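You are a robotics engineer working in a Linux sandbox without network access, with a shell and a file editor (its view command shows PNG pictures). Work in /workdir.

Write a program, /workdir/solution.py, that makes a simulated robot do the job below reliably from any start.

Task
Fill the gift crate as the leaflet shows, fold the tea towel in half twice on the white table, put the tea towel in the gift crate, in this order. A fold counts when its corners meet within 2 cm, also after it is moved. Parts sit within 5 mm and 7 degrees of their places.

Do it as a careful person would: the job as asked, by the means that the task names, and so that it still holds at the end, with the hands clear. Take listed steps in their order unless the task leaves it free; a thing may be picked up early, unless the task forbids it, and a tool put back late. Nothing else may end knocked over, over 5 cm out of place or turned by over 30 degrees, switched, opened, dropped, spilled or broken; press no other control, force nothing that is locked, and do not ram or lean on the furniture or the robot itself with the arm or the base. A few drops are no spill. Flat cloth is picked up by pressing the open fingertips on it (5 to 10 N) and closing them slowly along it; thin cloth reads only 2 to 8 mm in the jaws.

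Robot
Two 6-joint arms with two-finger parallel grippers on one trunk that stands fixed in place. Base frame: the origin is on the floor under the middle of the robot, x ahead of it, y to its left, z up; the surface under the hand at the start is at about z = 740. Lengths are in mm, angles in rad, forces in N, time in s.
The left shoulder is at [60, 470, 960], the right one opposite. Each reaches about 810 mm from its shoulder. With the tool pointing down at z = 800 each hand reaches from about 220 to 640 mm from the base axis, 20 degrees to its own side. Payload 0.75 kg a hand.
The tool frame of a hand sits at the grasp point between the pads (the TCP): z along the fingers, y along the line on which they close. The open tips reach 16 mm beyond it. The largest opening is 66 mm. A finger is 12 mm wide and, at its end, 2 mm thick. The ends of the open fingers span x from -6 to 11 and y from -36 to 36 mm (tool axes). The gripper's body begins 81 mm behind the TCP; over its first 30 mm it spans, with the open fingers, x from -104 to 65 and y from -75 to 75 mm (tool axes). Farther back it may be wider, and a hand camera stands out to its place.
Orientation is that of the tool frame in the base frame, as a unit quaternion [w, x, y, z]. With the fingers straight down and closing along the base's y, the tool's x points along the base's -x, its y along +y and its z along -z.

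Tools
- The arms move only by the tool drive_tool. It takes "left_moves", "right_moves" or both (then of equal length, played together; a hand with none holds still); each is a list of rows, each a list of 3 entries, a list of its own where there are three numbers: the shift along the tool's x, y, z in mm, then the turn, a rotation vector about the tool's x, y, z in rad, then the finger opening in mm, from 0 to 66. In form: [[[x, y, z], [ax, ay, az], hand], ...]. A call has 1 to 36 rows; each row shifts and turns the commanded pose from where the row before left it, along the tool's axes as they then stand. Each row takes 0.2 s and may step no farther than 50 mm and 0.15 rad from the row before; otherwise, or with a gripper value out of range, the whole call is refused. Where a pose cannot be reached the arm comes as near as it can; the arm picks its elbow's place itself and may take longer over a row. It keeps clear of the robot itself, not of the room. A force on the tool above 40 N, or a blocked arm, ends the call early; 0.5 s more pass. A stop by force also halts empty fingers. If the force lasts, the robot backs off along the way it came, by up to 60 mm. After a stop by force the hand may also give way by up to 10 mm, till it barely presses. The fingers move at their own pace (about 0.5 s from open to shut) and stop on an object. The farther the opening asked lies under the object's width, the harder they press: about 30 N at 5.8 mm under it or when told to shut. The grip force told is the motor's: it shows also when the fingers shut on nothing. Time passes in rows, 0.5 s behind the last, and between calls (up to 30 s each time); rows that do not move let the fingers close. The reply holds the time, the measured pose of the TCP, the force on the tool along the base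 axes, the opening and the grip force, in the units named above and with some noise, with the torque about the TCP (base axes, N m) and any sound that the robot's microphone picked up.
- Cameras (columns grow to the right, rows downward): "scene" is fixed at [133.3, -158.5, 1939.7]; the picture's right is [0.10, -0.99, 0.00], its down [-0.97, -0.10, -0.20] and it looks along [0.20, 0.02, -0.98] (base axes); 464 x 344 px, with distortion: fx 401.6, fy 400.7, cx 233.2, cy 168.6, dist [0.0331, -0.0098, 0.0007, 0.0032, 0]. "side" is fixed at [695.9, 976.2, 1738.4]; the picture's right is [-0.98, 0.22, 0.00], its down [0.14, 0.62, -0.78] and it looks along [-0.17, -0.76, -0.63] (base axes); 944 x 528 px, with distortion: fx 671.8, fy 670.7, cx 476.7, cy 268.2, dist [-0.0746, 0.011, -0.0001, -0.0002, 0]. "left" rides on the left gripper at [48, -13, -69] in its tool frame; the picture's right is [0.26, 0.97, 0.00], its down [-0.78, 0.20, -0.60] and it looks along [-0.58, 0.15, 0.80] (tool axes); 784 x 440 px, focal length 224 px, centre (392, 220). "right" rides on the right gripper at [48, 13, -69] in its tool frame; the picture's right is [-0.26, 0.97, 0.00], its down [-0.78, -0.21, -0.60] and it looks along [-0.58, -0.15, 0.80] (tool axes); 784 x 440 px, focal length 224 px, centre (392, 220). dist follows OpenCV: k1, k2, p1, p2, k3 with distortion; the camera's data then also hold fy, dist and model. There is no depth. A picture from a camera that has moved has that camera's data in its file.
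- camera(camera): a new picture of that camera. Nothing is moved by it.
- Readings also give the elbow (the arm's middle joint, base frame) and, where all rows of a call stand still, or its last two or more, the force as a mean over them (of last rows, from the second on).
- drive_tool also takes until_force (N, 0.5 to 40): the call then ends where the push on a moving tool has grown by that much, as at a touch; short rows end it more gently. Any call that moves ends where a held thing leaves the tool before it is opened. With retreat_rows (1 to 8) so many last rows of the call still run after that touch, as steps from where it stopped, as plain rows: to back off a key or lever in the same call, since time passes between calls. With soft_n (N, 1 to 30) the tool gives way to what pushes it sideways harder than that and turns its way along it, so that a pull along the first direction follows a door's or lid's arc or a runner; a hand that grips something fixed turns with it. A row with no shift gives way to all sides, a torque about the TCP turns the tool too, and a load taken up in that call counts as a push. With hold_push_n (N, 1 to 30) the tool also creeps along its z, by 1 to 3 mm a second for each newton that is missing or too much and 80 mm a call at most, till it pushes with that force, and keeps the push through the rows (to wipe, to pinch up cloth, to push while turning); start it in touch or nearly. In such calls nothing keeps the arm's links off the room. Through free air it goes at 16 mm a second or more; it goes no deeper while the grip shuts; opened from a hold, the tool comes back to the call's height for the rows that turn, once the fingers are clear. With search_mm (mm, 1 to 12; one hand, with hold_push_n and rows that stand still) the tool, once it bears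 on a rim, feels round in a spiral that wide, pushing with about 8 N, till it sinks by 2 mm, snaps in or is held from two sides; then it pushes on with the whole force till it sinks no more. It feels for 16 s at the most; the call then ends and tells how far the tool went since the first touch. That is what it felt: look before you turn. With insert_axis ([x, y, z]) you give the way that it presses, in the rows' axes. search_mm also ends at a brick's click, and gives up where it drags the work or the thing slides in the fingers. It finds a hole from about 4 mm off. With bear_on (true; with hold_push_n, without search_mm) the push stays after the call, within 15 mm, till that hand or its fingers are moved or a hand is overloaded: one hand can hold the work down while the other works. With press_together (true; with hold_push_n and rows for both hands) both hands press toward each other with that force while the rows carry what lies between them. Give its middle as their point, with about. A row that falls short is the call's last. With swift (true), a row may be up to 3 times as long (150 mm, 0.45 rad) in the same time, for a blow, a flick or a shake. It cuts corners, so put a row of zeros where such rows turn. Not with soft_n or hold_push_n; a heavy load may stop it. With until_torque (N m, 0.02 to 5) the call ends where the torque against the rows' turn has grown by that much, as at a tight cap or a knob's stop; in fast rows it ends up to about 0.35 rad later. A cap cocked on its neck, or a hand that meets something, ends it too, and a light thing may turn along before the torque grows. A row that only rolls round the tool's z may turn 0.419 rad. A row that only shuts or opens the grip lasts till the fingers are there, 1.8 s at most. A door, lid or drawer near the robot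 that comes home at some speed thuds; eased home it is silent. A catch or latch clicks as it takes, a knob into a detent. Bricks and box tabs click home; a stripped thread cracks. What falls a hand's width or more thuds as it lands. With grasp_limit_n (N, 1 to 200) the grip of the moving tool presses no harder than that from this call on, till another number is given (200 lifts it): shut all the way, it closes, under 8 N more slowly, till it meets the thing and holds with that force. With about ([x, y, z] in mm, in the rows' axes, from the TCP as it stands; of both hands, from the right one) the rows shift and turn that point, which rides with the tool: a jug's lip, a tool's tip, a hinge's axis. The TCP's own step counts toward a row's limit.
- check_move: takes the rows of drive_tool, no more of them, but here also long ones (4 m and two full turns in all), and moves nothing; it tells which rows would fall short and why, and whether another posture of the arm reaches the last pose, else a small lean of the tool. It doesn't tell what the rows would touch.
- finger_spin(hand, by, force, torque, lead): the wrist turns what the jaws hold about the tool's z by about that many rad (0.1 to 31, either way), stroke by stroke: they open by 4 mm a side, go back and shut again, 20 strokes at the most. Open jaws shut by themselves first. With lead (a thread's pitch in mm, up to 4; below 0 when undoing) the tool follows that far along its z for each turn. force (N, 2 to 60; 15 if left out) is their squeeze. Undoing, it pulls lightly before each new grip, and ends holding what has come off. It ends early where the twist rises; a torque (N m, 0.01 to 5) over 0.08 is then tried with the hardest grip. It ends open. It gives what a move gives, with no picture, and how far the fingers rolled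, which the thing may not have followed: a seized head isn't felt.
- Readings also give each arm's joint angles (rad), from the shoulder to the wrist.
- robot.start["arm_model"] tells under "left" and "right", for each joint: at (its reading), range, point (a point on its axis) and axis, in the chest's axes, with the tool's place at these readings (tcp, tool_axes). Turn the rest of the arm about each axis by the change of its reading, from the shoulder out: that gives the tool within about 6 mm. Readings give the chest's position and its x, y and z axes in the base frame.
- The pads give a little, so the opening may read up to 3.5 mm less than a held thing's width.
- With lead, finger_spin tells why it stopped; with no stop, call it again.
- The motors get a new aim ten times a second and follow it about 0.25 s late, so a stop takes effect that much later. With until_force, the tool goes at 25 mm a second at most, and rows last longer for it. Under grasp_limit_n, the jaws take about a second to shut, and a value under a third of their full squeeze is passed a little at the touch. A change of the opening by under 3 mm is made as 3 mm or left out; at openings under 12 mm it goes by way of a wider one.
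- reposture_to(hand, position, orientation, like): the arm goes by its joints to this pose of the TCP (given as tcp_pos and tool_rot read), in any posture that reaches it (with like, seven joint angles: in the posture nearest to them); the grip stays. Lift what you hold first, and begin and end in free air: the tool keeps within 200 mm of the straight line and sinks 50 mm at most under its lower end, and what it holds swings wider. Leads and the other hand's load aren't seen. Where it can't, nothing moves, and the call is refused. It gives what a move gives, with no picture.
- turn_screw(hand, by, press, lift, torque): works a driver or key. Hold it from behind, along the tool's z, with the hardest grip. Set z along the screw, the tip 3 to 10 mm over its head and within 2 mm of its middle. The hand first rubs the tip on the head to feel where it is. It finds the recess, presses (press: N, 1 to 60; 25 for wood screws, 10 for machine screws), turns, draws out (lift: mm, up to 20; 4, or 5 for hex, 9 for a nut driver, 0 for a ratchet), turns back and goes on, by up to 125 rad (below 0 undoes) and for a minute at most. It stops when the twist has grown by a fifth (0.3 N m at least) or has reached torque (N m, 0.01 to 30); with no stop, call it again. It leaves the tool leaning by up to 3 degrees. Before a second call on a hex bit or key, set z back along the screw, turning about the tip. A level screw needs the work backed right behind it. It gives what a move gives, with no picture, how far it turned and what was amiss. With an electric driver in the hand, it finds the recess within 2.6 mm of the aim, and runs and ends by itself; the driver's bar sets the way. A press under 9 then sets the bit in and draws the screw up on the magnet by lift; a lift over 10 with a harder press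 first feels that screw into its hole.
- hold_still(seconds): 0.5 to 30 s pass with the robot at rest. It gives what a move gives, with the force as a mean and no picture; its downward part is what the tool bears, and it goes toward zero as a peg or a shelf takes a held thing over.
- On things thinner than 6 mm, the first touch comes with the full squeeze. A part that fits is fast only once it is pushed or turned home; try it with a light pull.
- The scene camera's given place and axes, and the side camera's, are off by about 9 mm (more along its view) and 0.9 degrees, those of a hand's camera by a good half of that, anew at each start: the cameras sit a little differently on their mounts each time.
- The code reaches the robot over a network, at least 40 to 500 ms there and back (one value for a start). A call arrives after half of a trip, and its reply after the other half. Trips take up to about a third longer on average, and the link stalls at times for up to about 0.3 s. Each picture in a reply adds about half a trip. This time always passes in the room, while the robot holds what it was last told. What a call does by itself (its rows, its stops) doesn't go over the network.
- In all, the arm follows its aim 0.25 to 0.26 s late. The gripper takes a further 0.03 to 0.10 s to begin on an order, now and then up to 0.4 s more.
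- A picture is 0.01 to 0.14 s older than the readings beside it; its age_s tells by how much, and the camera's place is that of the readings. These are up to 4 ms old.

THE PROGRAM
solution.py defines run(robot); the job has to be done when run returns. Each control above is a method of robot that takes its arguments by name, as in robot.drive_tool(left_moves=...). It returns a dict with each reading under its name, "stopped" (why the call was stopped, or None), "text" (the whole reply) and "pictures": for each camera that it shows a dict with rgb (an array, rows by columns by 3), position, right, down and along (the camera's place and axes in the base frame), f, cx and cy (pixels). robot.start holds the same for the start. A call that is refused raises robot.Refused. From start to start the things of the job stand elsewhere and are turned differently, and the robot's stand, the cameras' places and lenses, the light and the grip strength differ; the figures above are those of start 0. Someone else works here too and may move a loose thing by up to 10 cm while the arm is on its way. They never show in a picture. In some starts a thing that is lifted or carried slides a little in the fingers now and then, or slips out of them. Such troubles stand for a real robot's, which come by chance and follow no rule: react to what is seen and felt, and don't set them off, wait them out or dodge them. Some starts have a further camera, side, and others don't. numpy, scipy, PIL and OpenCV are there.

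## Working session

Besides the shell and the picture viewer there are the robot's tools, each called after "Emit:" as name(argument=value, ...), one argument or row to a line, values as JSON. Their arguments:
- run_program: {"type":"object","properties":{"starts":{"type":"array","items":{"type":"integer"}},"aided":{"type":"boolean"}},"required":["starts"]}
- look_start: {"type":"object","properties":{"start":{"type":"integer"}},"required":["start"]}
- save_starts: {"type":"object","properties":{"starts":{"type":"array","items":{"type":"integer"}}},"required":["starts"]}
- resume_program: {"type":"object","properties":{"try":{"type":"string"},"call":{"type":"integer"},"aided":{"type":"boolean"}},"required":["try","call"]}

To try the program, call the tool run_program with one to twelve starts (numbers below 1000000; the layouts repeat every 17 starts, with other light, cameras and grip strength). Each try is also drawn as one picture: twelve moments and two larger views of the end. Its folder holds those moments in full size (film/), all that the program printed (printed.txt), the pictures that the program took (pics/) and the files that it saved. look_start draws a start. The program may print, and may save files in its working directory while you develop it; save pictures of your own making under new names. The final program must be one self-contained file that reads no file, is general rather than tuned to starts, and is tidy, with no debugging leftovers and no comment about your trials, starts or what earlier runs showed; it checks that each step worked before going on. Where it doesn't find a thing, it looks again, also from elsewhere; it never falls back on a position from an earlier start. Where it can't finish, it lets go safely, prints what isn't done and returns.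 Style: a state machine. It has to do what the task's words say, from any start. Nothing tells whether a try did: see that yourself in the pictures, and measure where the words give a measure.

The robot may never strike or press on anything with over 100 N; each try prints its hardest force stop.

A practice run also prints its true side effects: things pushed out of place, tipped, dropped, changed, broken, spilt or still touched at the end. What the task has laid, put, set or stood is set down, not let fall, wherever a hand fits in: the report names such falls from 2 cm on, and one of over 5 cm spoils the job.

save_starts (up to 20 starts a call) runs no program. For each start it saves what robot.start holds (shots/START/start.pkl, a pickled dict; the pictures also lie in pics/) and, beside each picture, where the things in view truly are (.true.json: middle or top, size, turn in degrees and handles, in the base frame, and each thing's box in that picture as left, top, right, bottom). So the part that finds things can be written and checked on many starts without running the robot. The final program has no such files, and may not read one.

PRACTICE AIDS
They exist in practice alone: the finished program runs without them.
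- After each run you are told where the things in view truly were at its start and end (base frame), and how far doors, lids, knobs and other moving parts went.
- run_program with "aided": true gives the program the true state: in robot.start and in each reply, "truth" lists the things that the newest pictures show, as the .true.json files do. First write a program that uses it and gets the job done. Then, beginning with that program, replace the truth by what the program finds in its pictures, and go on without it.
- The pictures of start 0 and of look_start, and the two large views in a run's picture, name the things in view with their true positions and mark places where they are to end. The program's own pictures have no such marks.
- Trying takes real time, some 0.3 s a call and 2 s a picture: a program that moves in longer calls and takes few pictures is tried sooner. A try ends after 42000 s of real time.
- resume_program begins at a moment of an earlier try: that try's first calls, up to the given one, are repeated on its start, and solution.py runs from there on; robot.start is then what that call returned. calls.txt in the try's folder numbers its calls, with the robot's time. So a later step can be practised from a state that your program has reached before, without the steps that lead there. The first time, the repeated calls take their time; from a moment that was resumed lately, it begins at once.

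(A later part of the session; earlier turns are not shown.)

Emit:
run_program(
  starts=[416,417,419,421,423,425,426,428,429,430,431,432],
  aided=true,
)

```text
start 416: the program ran to its end; ended at 2157 s after 1439 calls; force stops 0; side effects: none; picture: runs/064_start416/film.png
truly, at the start (base frame, mm): gift crate middle [439.0, -323.0, 760.0], turned -102.0 degrees; crate divider middle [429.0, 268.0, 767.0], turned -168.0 degrees; rhubarb sauce jar middle [585.0, -69.0, 768.0], turned -98.0 degrees; chia jam jar middle [735.0, -275.0, 768.0], turned -9.0 degrees; maple syrup jar middle [658.0, -400.0, 768.0], turned -178.0 degrees; chutney jar middle [446.0, -74.0, 768.0], turned 105.0 degrees; jam spoon middle [613.0, 380.0, 804.0], turned -100.0 degrees; syrup dipper middle [603.0, 325.0, 800.0], turned -100.0 degrees; tea towel middle [423.0, 112.0, 761.0], its own corners [[527.0, 140.0, 741.0], [464.0, 181.0, 741.0], [304.0, 34.0, 741.0], [395.0, 124.0, 776.0]], 19% lying open; white table top [530.0, 0.0, 740.0], turned 90.0 degrees; gift crate top [410.0, -317.0, 746.0], turned 78.0 degrees; slotted block middle [429.0, 268.0, 749.0], turned -78.0 degrees
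truly, at the end (base frame, mm): gift crate middle [439.0, -391.0, 760.0], turned -102.0 degrees; crate divider middle [505.0, -405.0, 767.0], turned 78.0 degrees; rhubarb sauce jar middle [548.0, -346.0, 774.0], turned -156.0 degrees; chia jam jar middle [539.0, -397.0, 774.0], turned 99.0 degrees; maple syrup jar middle [528.0, -451.0, 774.0], turned -145.0 degrees; chutney jar middle [517.0, -505.0, 774.0], turned 76.0 degrees; jam spoon middle [544.0, -303.0, 798.0], turned -102.0 degrees; syrup dipper middle [572.0, -308.0, 795.0], turned 19.0 degrees; tea towel middle [377.0, -57.0, 758.0], its own corners [[378.0, -5.0, 741.0], [440.0, 0.0, 742.0], [275.0, 6.0, 741.0], [389.0, 9.0, 744.0]], 21% lying open; white table top [530.0, 0.0, 740.0], turned 90.0 degrees; gift crate top [409.0, -385.0, 746.0], turned 78.0 degrees
truly, parts that move: door lever turns from 0 (shut) to 40 (open) degrees: -0 at the start, -0 to -0 on the way, -0 at the end
began 00:42:20
Stopped, because in step TAKE_DIAGONAL the fingers do not catch it. Not done: the towel is not folded and in the crate.
ended 02:34:15 real 6715 cpu 90 sim 2157.3

start 417: the program ran to its end; ended at 1844 s after 1223 calls; force stops 0; side effects: none; picture: runs/064_start417/film.png
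truly, at the start (base frame, mm): gift crate middle [429.0, -357.0, 760.0], turned 98.0 degrees; crate divider middle [433.0, 318.0, 767.0], turned 156.0 degrees; rhubarb sauce jar middle [498.0, -66.0, 768.0], turned 117.0 degrees; chia jam jar middle [475.0, 9.0, 768.0], turned 92.0 degrees; maple syrup jar middle [684.0, -236.0, 768.0], turned -93.0 degrees; chutney jar middle [348.0, -92.0, 768.0], turned 125.0 degrees; jam spoon middle [580.0, 388.0, 804.0], turned -90.0 degrees; syrup dipper middle [580.0, 332.0, 800.0], turned -90.0 degrees; tea towel middle [370.0, 48.0, 760.0], its own corners [[502.0, 65.0, 741.0], [397.0, 92.0, 741.0], [247.0, -15.0, 741.0], [314.0, 88.0, 755.0]], 20% lying open; white table top [530.0, 0.0, 740.0], turned 90.0 degrees; gift crate top [459.0, -352.0, 746.0], turned -82.0 degrees; slotted block middle [433.0, 318.0, 749.0], turned -114.0 degrees; gift crate leaflet middle [724.0, 132.0, 873.0], turned -92.0 degrees
truly, at the end (base frame, mm): gift crate middle [428.0, -353.0, 760.0], turned 98.0 degrees; crate divider middle [360.0, -361.0, 767.0], turned -82.0 degrees; rhubarb sauce jar middle [340.0, -432.0, 774.0], turned -90.0 degrees; chia jam jar middle [331.0, -380.0, 774.0], turned -84.0 degrees; maple syrup jar middle [323.0, -324.0, 774.0], turned -130.0 degrees; chutney jar middle [318.0, -270.0, 774.0], turned 42.0 degrees; jam spoon middle [357.0, -471.0, 798.0], turned 98.0 degrees; syrup dipper middle [327.0, -477.0, 795.0], turned -142.0 degrees; tea towel middle [449.0, -353.0, 753.0], its own corners [[487.0, -237.0, 758.0], [492.0, -242.0, 752.0], [490.0, -243.0, 755.0], [486.0, -240.0, 755.0]], 25% lying open; white table top [530.0, 0.0, 740.0], turned 90.0 degrees; gift crate top [458.0, -349.0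, 746.0], turned -82.0 degrees
truly, parts that move: door lever turns from 0 (shut) to 40 (open) degrees: -0 at the start, -0 to -0 on the way, -0 at the end; light switch rocker turns from -7 (shut) to 7 (open) degrees: 7 at the start, 7 to 7 on the way, 7 at the end
began 00:41:59
The crate is filled, and the folded towel lies in it.
ended 02:21:56 real 5997 cpu 76 sim 1843.5

start 419: the program ran to its end; ended at 1976 s after 1144 calls; force stops 0; side effects: none; picture: runs/064_start419/film.png
truly, at the start (base frame, mm): gift crate middle [416.0, -197.0, 760.0], turned 88.0 degrees; crate divider middle [433.0, 356.0, 767.0], turned 173.0 degrees; rhubarb sauce jar middle [614.0, -245.0, 768.0], turned -117.0 degrees; chia jam jar middle [710.0, -309.0, 768.0], turned 8.0 degrees; maple syrup jar middle [606.0, -352.0, 768.0], turned -138.0 degrees; chutney jar middle [626.0, 107.0, 768.0], turned -39.0 degrees; jam spoon middle [628.0, 311.0, 804.0], turned -89.0 degrees; syrup dipper middle [629.0, 255.0, 800.0], turned -89.0 degrees; tea towel middle [423.0, 128.0, 759.0], its own corners [[544.0, 137.0, 741.0], [464.0, 177.0, 741.0], [285.0, 76.0, 743.0], [392.0, 123.0, 767.0]], 19% lying open; white table top [580.0, 0.0, 740.0], turned 90.0 degrees; gift crate top [446.0, -198.0, 746.0], turned -92.0 degrees; slotted block middle [433.0, 356.0, 749.0], turned -97.0 degrees; spoon holder middle [628.0, 283.0, 760.0], turned -89.0 degrees
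truly, at the end (base frame, mm): gift crate middle [419.0, -362.0, 760.0], turned 88.0 degrees; crate divider middle [351.0, -361.0, 767.0], turned -92.0 degrees; rhubarb sauce jar middle [317.0, -426.0, 774.0], turned 27.0 degrees; chia jam jar middle [319.0, -372.0, 774.0], turned -24.0 degrees; maple syrup jar middle [320.0, -316.0, 774.0], turned -34.0 degrees; chutney jar middle [321.0, -263.0, 774.0], turned 7.0 degrees; jam spoon middle [329.0, -468.0, 798.0], turned -92.0 degrees; syrup dipper middle [301.0, -467.0, 795.0], turned 27.0 degrees; tea towel middle [437.0, -365.0, 752.0], its own corners [[494.0, -258.0, 757.0], [499.0, -262.0, 750.0], [494.0, -262.0, 751.0], [506.0, -269.0, 764.0]], 25% lying open; white table top [580.0, 0.0, 740.0], turned 90.0 degrees; gift crate top [449.0, -363.0, 746.0], turned -92.0 degrees; slotted block middle [433.0, 356.0, 749.0], turned -97.0 degrees
truly, parts that move: door lever turns from 0 (shut) to 40 (open) degrees: -0 at the start, -0 to -0 on the way, -0 at the end; light switch rocker turns from -7 (shut) to 7 (open) degrees: 7 at the start, 7 to 7 on the way, 7 at the end
began 00:42:23
Stopped, because in step CHECK_STOWED the corners do not meet. Not done: the towel is not folded and in the crate.
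ended 02:22:53 real 6030 cpu 76 sim 1976.3

start 421: the program ran to its end; ended at 1615 s after 1136 calls; force stops 0; side effects: none; picture: runs/064_start421/film.png
truly, at the start (base frame, mm): gift crate middle [393.0, -294.0, 760.0], turned -89.0 degrees; crate divider middle [424.0, 367.0, 767.0], turned -159.0 degrees; rhubarb sauce jar middle [538.0, -62.0, 768.0], turned 179.0 degrees; chia jam jar middle [479.0, 17.0, 768.0], turned 3.0 degrees; maple syrup jar middle [713.0, -369.0, 768.0], turned 68.0 degrees; chutney jar middle [739.0, -212.0, 768.0], turned 16.0 degrees; jam spoon middle [600.0, 311.0, 804.0], turned -106.0 degrees; syrup dipper middle [585.0, 257.0, 800.0], turned -106.0 degrees; tea towel middle [423.0, 82.0, 760.0], its own corners [[538.0, 86.0, 741.0], [462.0, 132.0, 741.0], [279.0, 41.0, 741.0], [401.0, 100.0, 778.0]], 19% lying open; white table top [530.0, 0.0, 740.0], turned 90.0 degrees; gift crate top [363.0, -295.0, 746.0], turned 91.0 degrees; slotted block middle [424.0, 367.0, 749.0], turned -69.0 degrees
truly, at the end (base frame, mm): gift crate middle [397.0, -294.0, 760.0], turned -89.0 degrees; crate divider middle [465.0, -292.0, 767.0], turned -89.0 degrees; rhubarb sauce jar middle [494.0, -224.0, 774.0], turned 136.0 degrees; chia jam jar middle [497.0, -279.0, 774.0], turned 1.0 degrees; maple syrup jar middle [499.0, -334.0, 774.0], turned -83.0 degrees; chutney jar middle [496.0, -387.0, 774.0], turned 123.0 degrees; jam spoon middle [481.0, -185.0, 798.0], turned -89.0 degrees; syrup dipper middle [512.0, -182.0, 795.0], turned 29.0 degrees; tea towel middle [355.0, -298.0, 752.0], its own corners [[407.0, -191.0, 763.0], [401.0, -186.0, 748.0], [406.0, -191.0, 748.0], [411.0, -190.0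, 752.0]], 25% lying open; white table top [530.0, 0.0, 740.0], turned 90.0 degrees; gift crate top [367.0, -295.0, 746.0], turned 91.0 degrees; slotted block middle [424.0, 367.0, 749.0], turned -69.0 degrees
truly, parts that move: door lever turns from 0 (shut) to 40 (open) degrees: -0 at the start, -0 to -0 on the way, -0 at the end; light switch rocker turns from -7 (shut) to 7 (open) degrees: 7 at the start, 7 to 7 on the way, 7 at the end
began 00:42:00
The crate is filled, and the folded towel lies in it.
ended 02:07:23 real 5123 cpu 76 sim 1614.9

start 423: the program ran to its end; ended at 2213 s after 1234 calls; force stops 0; side effects: none; picture: runs/064_start423/film.png
truly, at the start (base frame, mm): gift crate middle [460.0, -175.0, 760.0], turned 10.0 degrees; crate divider middle [419.0, 278.0, 767.0], turned -169.0 degrees; rhubarb sauce jar middle [474.0, -396.0, 768.0], turned 84.0 degrees; chia jam jar middle [583.0, 73.0, 768.0], turned 22.0 degrees; maple syrup jar middle [675.0, -241.0, 768.0], turned 95.0 degrees; chutney jar middle [740.0, -330.0, 768.0], turned 178.0 degrees; jam spoon middle [625.0, 389.0, 804.0], turned -74.0 degrees; syrup dipper middle [640.0, 335.0, 800.0], turned -74.0 degrees; tea towel middle [382.0, 110.0, 760.0], its own corners [[491.0, 130.0, 741.0], [413.0, 170.0, 741.0], [249.0, 55.0, 743.0], [339.0, 148.0, 767.0]], 20% lying open; white table top [530.0, 0.0, 740.0], turned 90.0 degrees; gift crate top [465.0, -205.0, 746.0], turned -170.0 degrees; slotted block middle [419.0, 278.0, 749.0], turned -79.0 degrees
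truly, at the end (base frame, mm): gift crate middle [460.0, -387.0, 760.0], turned 10.0 degrees; crate divider middle [448.0, -319.0, 767.0], turned 10.0 degrees; rhubarb sauce jar middle [376.0, -299.0, 774.0], turned 166.0 degrees; chia jam jar middle [430.0, -290.0, 774.0], turned 1.0 degrees; maple syrup jar middle [480.0, -282.0, 774.0], turned -135.0 degrees; chutney jar middle [537.0, -272.0, 774.0], turned 143.0 degrees; jam spoon middle [338.0, -320.0, 798.0], turned -171.0 degrees; syrup dipper middle [333.0, -293.0, 795.0], turned 158.0 degrees; tea towel middle [439.0, -14.0, 746.0], its own corners [[489.0, 95.0, 756.0], [498.0, 86.0, 743.0], [494.0, 94.0, 743.0], [484.0, 100.0, 743.0]], 26% lying open; white table top [530.0, 0.0, 740.0], turned 90.0 degrees; gift crate top [465.0, -416.0, 746.0], turned -170.0 degrees
truly, parts that move: door lever turns from 0 (shut) to 40 (open) degrees: -0 at the start, -0 to -0 on the way, -0 at the end; light switch rocker turns from -7 (shut) to 7 (open) degrees: 7 at the start, 7 to 7 on the way, 7 at the end
began 00:41:58
Stopped, because in step CHECK_SECOND the corners do not meet. Not done: the towel is not folded and in the crate.
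ended 02:31:04 real 6546 cpu 80 sim 2212.4

start 425: the program ran to its end; ended at 1871 s after 994 calls; force stops 0; side effects: none; picture: runs/064_start425/film.png
truly, at the start (base frame, mm): gift crate middle [435.0, -477.0, 760.0], turned 89.0 degrees; crate divider middle [405.0, 265.0, 767.0], turned -156.0 degrees; rhubarb sauce jar middle [480.0, -222.0, 768.0], turned 139.0 degrees; chia jam jar middle [489.0, -75.0, 768.0], turned 174.0 degrees; maple syrup jar middle [676.0, -356.0, 768.0], turned -68.0 degrees; chutney jar middle [568.0, -186.0, 768.0], turned 53.0 degrees; jam spoon middle [516.0, 164.0, 804.0], turned -68.0 degrees; syrup dipper middle [537.0, 112.0, 800.0], turned -68.0 degrees; tea towel middle [377.0, 31.0, 761.0], its own corners [[489.0, 39.0, 741.0], [388.0, 41.0, 741.0], [265.0, -34.0, 741.0], [336.0, 56.0, 791.0]], 18% lying open; white table top [530.0, -100.0, 740.0], turned 90.0 degrees; gift crate top [465.0, -477.0, 746.0], turned -91.0 degrees; slotted block middle [405.0, 265.0, 749.0], turned -66.0 degrees
truly, at the end (base frame, mm): gift crate middle [437.0, -478.0, 760.0], turned 89.0 degrees; crate divider middle [370.0, -478.0, 767.0], turned 89.0 degrees; rhubarb sauce jar middle [338.0, -546.0, 774.0], turned 107.0 degrees; chia jam jar middle [338.0, -491.0, 774.0], turned -8.0 degrees; maple syrup jar middle [340.0, -434.0, 774.0], turned 111.0 degrees; chutney jar middle [340.0, -381.0, 774.0], turned -21.0 degrees; jam spoon middle [350.0, -585.0, 798.0], turned 89.0 degrees; syrup dipper middle [322.0, -585.0, 795.0], turned -121.0 degrees; tea towel middle [425.0, -116.0, 745.0], its own corners [[481.0, -5.0, 744.0], [486.0, -17.0, 744.0], [491.0, -15.0, 744.0], [482.0, -6.0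, 751.0]], 26% lying open; white table top [530.0, -100.0, 740.0], turned 90.0 degrees; gift crate top [467.0, -479.0, 746.0], turned -91.0 degrees
truly, parts that move: door lever turns from 0 (shut) to 40 (open) degrees: -0 at the start, -0 to -0 on the way, -0 at the end
began 00:42:24
Stopped, because in step CHECK_SECOND the corners do not meet. Not done: the towel is not folded and in the crate.
ended 02:17:48 real 5725 cpu 66 sim 1870.3

start 426: the program ran to its end; ended at 1749 s after 1194 calls; force stops 0; side effects: none; picture: runs/064_start426/film.png
truly, at the start (base frame, mm): gift crate middle [430.0, -234.0, 760.0], turned -93.0 degrees; crate divider middle [413.0, 341.0, 767.0], turned 147.0 degrees; rhubarb sauce jar middle [650.0, -194.0, 768.0], turned 50.0 degrees; chia jam jar middle [554.0, 75.0, 768.0], turned -130.0 degrees; maple syrup jar middle [668.0, -302.0, 768.0], turned 9.0 degrees; chutney jar middle [508.0, -42.0, 768.0], turned -11.0 degrees; jam spoon middle [599.0, 354.0, 804.0], turned -104.0 degrees; syrup dipper middle [586.0, 300.0, 800.0], turned -104.0 degrees; tea towel middle [451.0, 190.0, 760.0], its own corners [[561.0, 199.0, 741.0], [486.0, 246.0, 741.0], [322.0, 133.0, 741.0], [404.0, 228.0, 762.0]], 18% lying open; white table top [580.0, 50.0, 740.0], turned 90.0 degrees; gift crate top [400.0, -233.0, 746.0], turned 87.0 degrees; slotted block middle [413.0, 341.0, 749.0], turned -123.0 degrees
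truly, at the end (base frame, mm): gift crate middle [433.0, -370.0, 760.0], turned -92.0 degrees; crate divider middle [501.0, -373.0, 767.0], turned -92.0 degrees; rhubarb sauce jar middle [533.0, -305.0, 774.0], turned 17.0 degrees; chia jam jar middle [531.0, -363.0, 774.0], turned -88.0 degrees; maple syrup jar middle [529.0, -415.0, 774.0], turned 36.0 degrees; chutney jar middle [528.0, -470.0, 774.0], turned -29.0 degrees; jam spoon middle [523.0, -262.0, 798.0], turned -92.0 degrees; syrup dipper middle [550.0, -265.0, 795.0], turned 167.0 degrees; tea towel middle [443.0, -30.0, 758.0], its own corners [[392.0, -30.0, 743.0], [319.0, -39.0, 741.0], [508.0, 31.0, 748.0], [464.0, -4.0, 741.0]], 22% lying open; white table top [580.0, 50.0, 740.0], turned 90.0 degrees; gift crate top [403.0, -369.0, 746.0], turned 88.0 degrees; slotted block middle [413.0, 342.0, 749.0], turned -122.0 degrees
began 00:42:24
Stopped, because in step TAKE_DIAGONAL the fingers do not catch it. Not done: the towel is not folded and in the crate.
ended 02:18:08 real 5744 cpu 76 sim 1749.2

start 428: the program ran to its end; ended at 1610 s after 1073 calls; force stops 0; side effects: none; picture: runs/064_start428/film.png
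truly, at the start (base frame, mm): gift crate middle [482.0, -356.0, 760.0], turned -179.0 degrees; crate divider middle [405.0, 380.0, 767.0], turned -158.0 degrees; rhubarb sauce jar middle [506.0, -117.0, 768.0], turned 51.0 degrees; chia jam jar middle [358.0, -37.0, 768.0], turned -5.0 degrees; maple syrup jar middle [689.0, -253.0, 768.0], turned -65.0 degrees; chutney jar middle [554.0, 69.0, 768.0], turned 144.0 degrees; jam spoon middle [693.0, 426.0, 804.0], turned -64.0 degrees; syrup dipper middle [717.0, 376.0, 800.0], turned -64.0 degrees; tea towel middle [418.0, 170.0, 759.0], its own corners [[531.0, 177.0, 741.0], [452.0, 222.0, 741.0], [290.0, 106.0, 741.0], [380.0, 194.0, 776.0]], 19% lying open; gift crate top [482.0, -325.0, 746.0], turned 1.0 degrees; slotted block middle [405.0, 380.0, 749.0], turned -68.0 degrees
truly, at the end (base frame, mm): gift crate middle [490.0, -366.0, 760.0], turned -180.0 degrees; crate divider middle [491.0, -433.0, 767.0], turned 0.0 degrees; rhubarb sauce jar middle [557.0, -462.0, 774.0], turned 96.0 degrees; chia jam jar middle [506.0, -464.0, 774.0], turned -111.0 degrees; maple syrup jar middle [451.0, -465.0, 774.0], turned -126.0 degrees; chutney jar middle [393.0, -467.0, 774.0], turned 174.0 degrees; jam spoon middle [601.0, -452.0, 798.0], turned -180.0 degrees; syrup dipper middle [597.0, -483.0, 795.0], turned -135.0 degrees; tea towel middle [458.0, -6.0, 759.0], its own corners [[437.0, -30.0, 741.0], [512.0, 61.0, 741.0], [489.0, -17.0, 757.0], [348.0, -41.0, 748.0]], 21% lying open; white table top [580.0, 50.0, 740.0], turned 90.0 degrees; gift crate top [490.0, -336.0, 746.0], turned 0.0 degrees; slotted block middle [405.0, 380.0, 749.0], turned -68.0 degrees
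truly, parts that move: door lever turns from 0 (shut) to 40 (open) degrees: -0 at the start, -0 to -0 on the way, -0 at the end; light switch rocker turns from -7 (shut) to 7 (open) degrees: 7 at the start, 7 to 7 on the way, 7 at the end
began 00:42:00
Stopped, because in step TAKE_DIAGONAL the fingers do not catch it. Not done: the towel is not folded and in the crate.
ended 02:03:54 real 4914 cpu 69 sim 1610.2

start 429: the program ran to its end; ended at 1612 s after 956 calls; force stops 0; side effects: none; picture: runs/064_start429/film.png
truly, at the start (base frame, mm): gift crate middle [423.0, -270.0, 760.0], turned 93.0 degrees; crate divider middle [379.0, 354.0, 767.0], turned -173.0 degrees; rhubarb sauce jar middle [657.0, -268.0, 768.0], turned 170.0 degrees; chia jam jar middle [476.0, 32.0, 768.0], turned 152.0 degrees; maple syrup jar middle [675.0, -358.0, 768.0], turned -171.0 degrees; chutney jar middle [425.0, -54.0, 768.0], turned -148.0 degrees; jam spoon middle [593.0, 372.0, 804.0], turned -85.0 degrees; syrup dipper middle [598.0, 316.0, 800.0], turned -85.0 degrees; tea towel middle [384.0, 94.0, 760.0], its own corners [[495.0, 97.0, 741.0], [427.0, 143.0, 741.0], [238.0, 52.0, 741.0], [362.0, 95.0, 777.0]], 20% lying open; white table top [530.0, 0.0, 740.0], turned 90.0 degrees; gift crate top [453.0, -268.0, 746.0], turned -87.0 degrees; slotted block middle [379.0, 354.0, 749.0], turned -83.0 degrees; gift crate leaflet middle [722.0, 34.0, 873.0], turned -96.0 degrees; spoon holder middle [595.0, 344.0, 760.0], turned -85.0 degrees
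truly, at the end (base frame, mm): gift crate middle [422.0, -378.0, 760.0], turned 93.0 degrees; crate divider middle [354.0, -380.0, 767.0], turned 93.0 degrees; rhubarb sauce jar middle [327.0, -451.0, 774.0], turned -37.0 degrees; chia jam jar middle [323.0, -395.0, 774.0], turned 94.0 degrees; maple syrup jar middle [320.0, -342.0, 774.0], turned 147.0 degrees; chutney jar middle [318.0, -288.0, 774.0], turned -57.0 degrees; jam spoon middle [341.0, -490.0, 798.0], turned 92.0 degrees; syrup dipper middle [312.0, -491.0, 795.0], turned 77.0 degrees; tea towel middle [321.0, -8.0, 759.0], its own corners [[433.0, 53.0, 741.0], [398.0, -39.0, 767.0], [318.0, 28.0, 779.0], [305.0, -39.0, 761.0]], 21% lying open; white table top [530.0, 0.0, 740.0], turned 90.0 degrees; gift crate top [452.0, -377.0, 746.0], turned -87.0 degrees; slotted block middle [379.0, 354.0, 749.0], turned -83.0 degrees
truly, parts that move: door lever turns from 0 (shut) to 40 (open) degrees: -0 at the start, -0 to -0 on the way, -0 at the end; light switch rocker turns from -7 (shut) to 7 (open) degrees: 7 at the start, 7 to 7 on the way, 7 at the end
began 00:42:24
Stopped, because in step TAKE_EDGE the hands cannot get there. Not done: the towel is not folded and in the crate.
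ended 02:03:42 real 4879 cpu 64 sim 1612.2

start 430: the program ran to its end; ended at 1938 s after 1334 calls; force stops 0; side effects: none; picture: runs/064_start430/film.png
truly, at the start (base frame, mm): gift crate middle [410.0, -189.0, 760.0], turned -174.0 degrees; crate divider middle [413.0, 340.0, 767.0], turned 161.0 degrees; rhubarb sauce jar middle [644.0, -204.0, 768.0], turned -77.0 degrees; chia jam jar middle [721.0, -287.0, 768.0], turned 22.0 degrees; maple syrup jar middle [610.0, -401.0, 768.0], turned -83.0 degrees; chutney jar middle [584.0, 21.0, 768.0], turned -155.0 degrees; jam spoon middle [602.0, 280.0, 804.0], turned -116.0 degrees; syrup dipper middle [578.0, 229.0, 800.0], turned -116.0 degrees; tea towel middle [422.0, 99.0, 762.0], its own corners [[524.0, 104.0, 741.0], [450.0, 150.0, 741.0], [302.0, 38.0, 741.0], [391.0, 141.0, 779.0]], 17% lying open; white table top [530.0, 0.0, 740.0], turned 90.0 degrees; gift crate top [407.0, -159.0, 746.0], turned 6.0 degrees; slotted block middle [413.0, 340.0, 749.0], turned -109.0 degrees; spoon holder middle [590.0, 254.0, 760.0], turned -116.0 degrees; gift crate leaflet middle [739.0, 75.0, 873.0], turned -90.0 degrees
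truly, at the end (base frame, mm): gift crate middle [407.0, -385.0, 760.0], turned -174.0 degrees; crate divider middle [413.0, -452.0, 767.0], turned 6.0 degrees; rhubarb sauce jar middle [484.0, -475.0, 774.0], turned 169.0 degrees; chia jam jar middle [430.0, -483.0, 774.0], turned 74.0 degrees; maple syrup jar middle [377.0, -486.0, 774.0], turned -47.0 degrees; chutney jar middle [320.0, -491.0, 774.0], turned -150.0 degrees; jam spoon middle [526.0, -461.0, 798.0], turned -174.0 degrees; syrup dipper middle [526.0, -492.0, 795.0], turned -153.0 degrees; tea towel middle [395.0, -362.0, 752.0], its own corners [[286.0, -321.0, 763.0], [289.0, -309.0, 753.0], [284.0, -313.0, 753.0], [284.0, -314.0, 764.0]], 24% lying open; white table top [530.0, 0.0, 740.0], turned 90.0 degrees; gift crate top [404.0, -355.0, 746.0], turned 6.0 degrees; slotted block middle [413.0, 340.0, 749.0], turned -109.0 degrees
truly, parts that move: door lever turns from 0 (shut) to 40 (open) degrees: -0 at the start, -0 to -0 on the way, -0 at the end; light switch rocker turns from -7 (shut) to 7 (open) degrees: 7 at the start, 7 to 7 on the way, 7 at the end
began 00:42:00
The crate is filled, and the folded towel lies in it.
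ended 02:21:56 real 5996 cpu 80 sim 1937.8

start 431: the program ran to its end; ended at 1565 s after 1093 calls; force stops 0; side effects: none; picture: runs/064_start431/film.png
truly, at the start (base frame, mm): gift crate middle [618.0, -385.0, 760.0], turned -56.0 degrees; crate divider middle [406.0, 348.0, 767.0], turned 161.0 degrees; rhubarb sauce jar middle [390.0, -142.0, 768.0], turned -9.0 degrees; chia jam jar middle [606.0, 75.0, 768.0], turned -43.0 degrees; maple syrup jar middle [626.0, -142.0, 768.0], turned -131.0 degrees; chutney jar middle [513.0, -124.0, 768.0], turned 68.0 degrees; jam spoon middle [646.0, 442.0, 804.0], turned -105.0 degrees; syrup dipper middle [632.0, 388.0, 800.0], turned -105.0 degrees; tea towel middle [456.0, 157.0, 759.0], its own corners [[571.0, 124.0, 741.0], [517.0, 190.0, 741.0], [313.0, 144.0, 741.0], [440.0, 207.0, 782.0]], 19% lying open; white table top [580.0, 50.0, 740.0], turned 90.0 degrees; gift crate top [592.0, -402.0, 746.0], turned 124.0 degrees
truly, at the end (base frame, mm): gift crate middle [607.0, -384.0, 760.0], turned -55.0 degrees; crate divider middle [662.0, -344.0, 767.0], turned 125.0 degrees; rhubarb sauce jar middle [649.0, -273.0, 774.0], turned 43.0 degrees; chia jam jar middle [680.0, -315.0, 774.0], turned -50.0 degrees; maple syrup jar middle [710.0, -360.0, 774.0], turned 146.0 degrees; chutney jar middle [742.0, -406.0, 774.0], turned 73.0 degrees; jam spoon middle [616.0, -246.0, 798.0], turned 125.0 degrees; syrup dipper middle [638.0, -230.0, 795.0], turned -173.0 degrees; tea towel middle [356.0, 8.0, 758.0], its own corners [[405.0, -21.0, 765.0], [372.0, 79.0, 747.0], [408.0, 48.0, 741.0], [343.0, -55.0, 781.0]], 19% lying open; white table top [580.0, 50.0, 740.0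], turned 90.0 degrees; gift crate top [582.0, -401.0, 746.0], turned 125.0 degrees; slotted block middle [406.0, 348.0, 749.0], turned -109.0 degrees
truly, parts that move: door lever turns from 0 (shut) to 40 (open) degrees: -0 at the start, -0 to -0 on the way, -0 at the end
began 00:41:58
Stopped, because in step TAKE_DIAGONAL it has left the fingers. Not done: the towel is not folded and in the crate.
ended 02:06:58 real 5100 cpu 60 sim 1564.9

start 432: the program ran to its end; ended at 1597 s after 1034 calls; force stops 0; side effects: none; picture: runs/064_start432/film.png
truly, at the start (base frame, mm): gift crate middle [444.0, -220.0, 760.0], turned -6.0 degrees; crate divider middle [461.0, 216.0, 767.0], turned -171.0 degrees; rhubarb sauce jar middle [719.0, -279.0, 768.0], turned 163.0 degrees; chia jam jar middle [432.0, -439.0, 768.0], turned 117.0 degrees; maple syrup jar middle [667.0, -420.0, 768.0], turned 120.0 degrees; chutney jar middle [631.0, -338.0, 768.0], turned -93.0 degrees; jam spoon middle [619.0, 352.0, 804.0], turned -76.0 degrees; syrup dipper middle [633.0, 298.0, 800.0], turned -76.0 degrees; tea towel middle [434.0, 32.0, 760.0], its own corners [[557.0, 34.0, 741.0], [475.0, 75.0, 741.0], [309.0, -28.0, 741.0], [418.0, 63.0, 786.0]], 19% lying open; white table top [580.0, -50.0, 740.0], turned 90.0 degrees; gift crate top [440.0, -250.0, 746.0], turned 174.0 degrees; slotted block middle [461.0, 216.0, 749.0], turned -81.0 degrees; gift crate leaflet middle [709.0, -4.0, 873.0], turned -90.0 degrees
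truly, at the end (base frame, mm): gift crate middle [439.0, -433.0, 760.0], turned -5.0 degrees; crate divider middle [447.0, -365.0, 767.0], turned -5.0 degrees; rhubarb sauce jar middle [381.0, -327.0, 774.0], turned -126.0 degrees; chia jam jar middle [435.0, -335.0, 774.0], turned 67.0 degrees; maple syrup jar middle [491.0, -338.0, 774.0], turned 159.0 degrees; chutney jar middle [545.0, -344.0, 774.0], turned -68.0 degrees; jam spoon middle [340.0, -336.0, 798.0], turned 174.0 degrees; syrup dipper middle [343.0, -308.0, 794.0], turned 145.0 degrees; tea towel middle [412.0, -102.0, 757.0], its own corners [[515.0, -81.0, 744.0], [478.0, 5.0, 741.0], [290.0, -7.0, 741.0], [329.0, -168.0, 741.0]], 27% lying open; white table top [580.0, -50.0, 740.0], turned 90.0 degrees; gift crate top [437.0, -463.0, 746.0], turned 175.0 degrees
truly, parts that move: door lever turns from 0 (shut) to 40 (open) degrees: -0 at the start, -0 to -0 on the way, -0 at the end
began 00:42:21
Stopped, because in step SPREAD it does not lie flat. Not done: the towel is not folded and in the crate.
ended 02:10:08 real 5267 cpu 66 sim 1596.9
```

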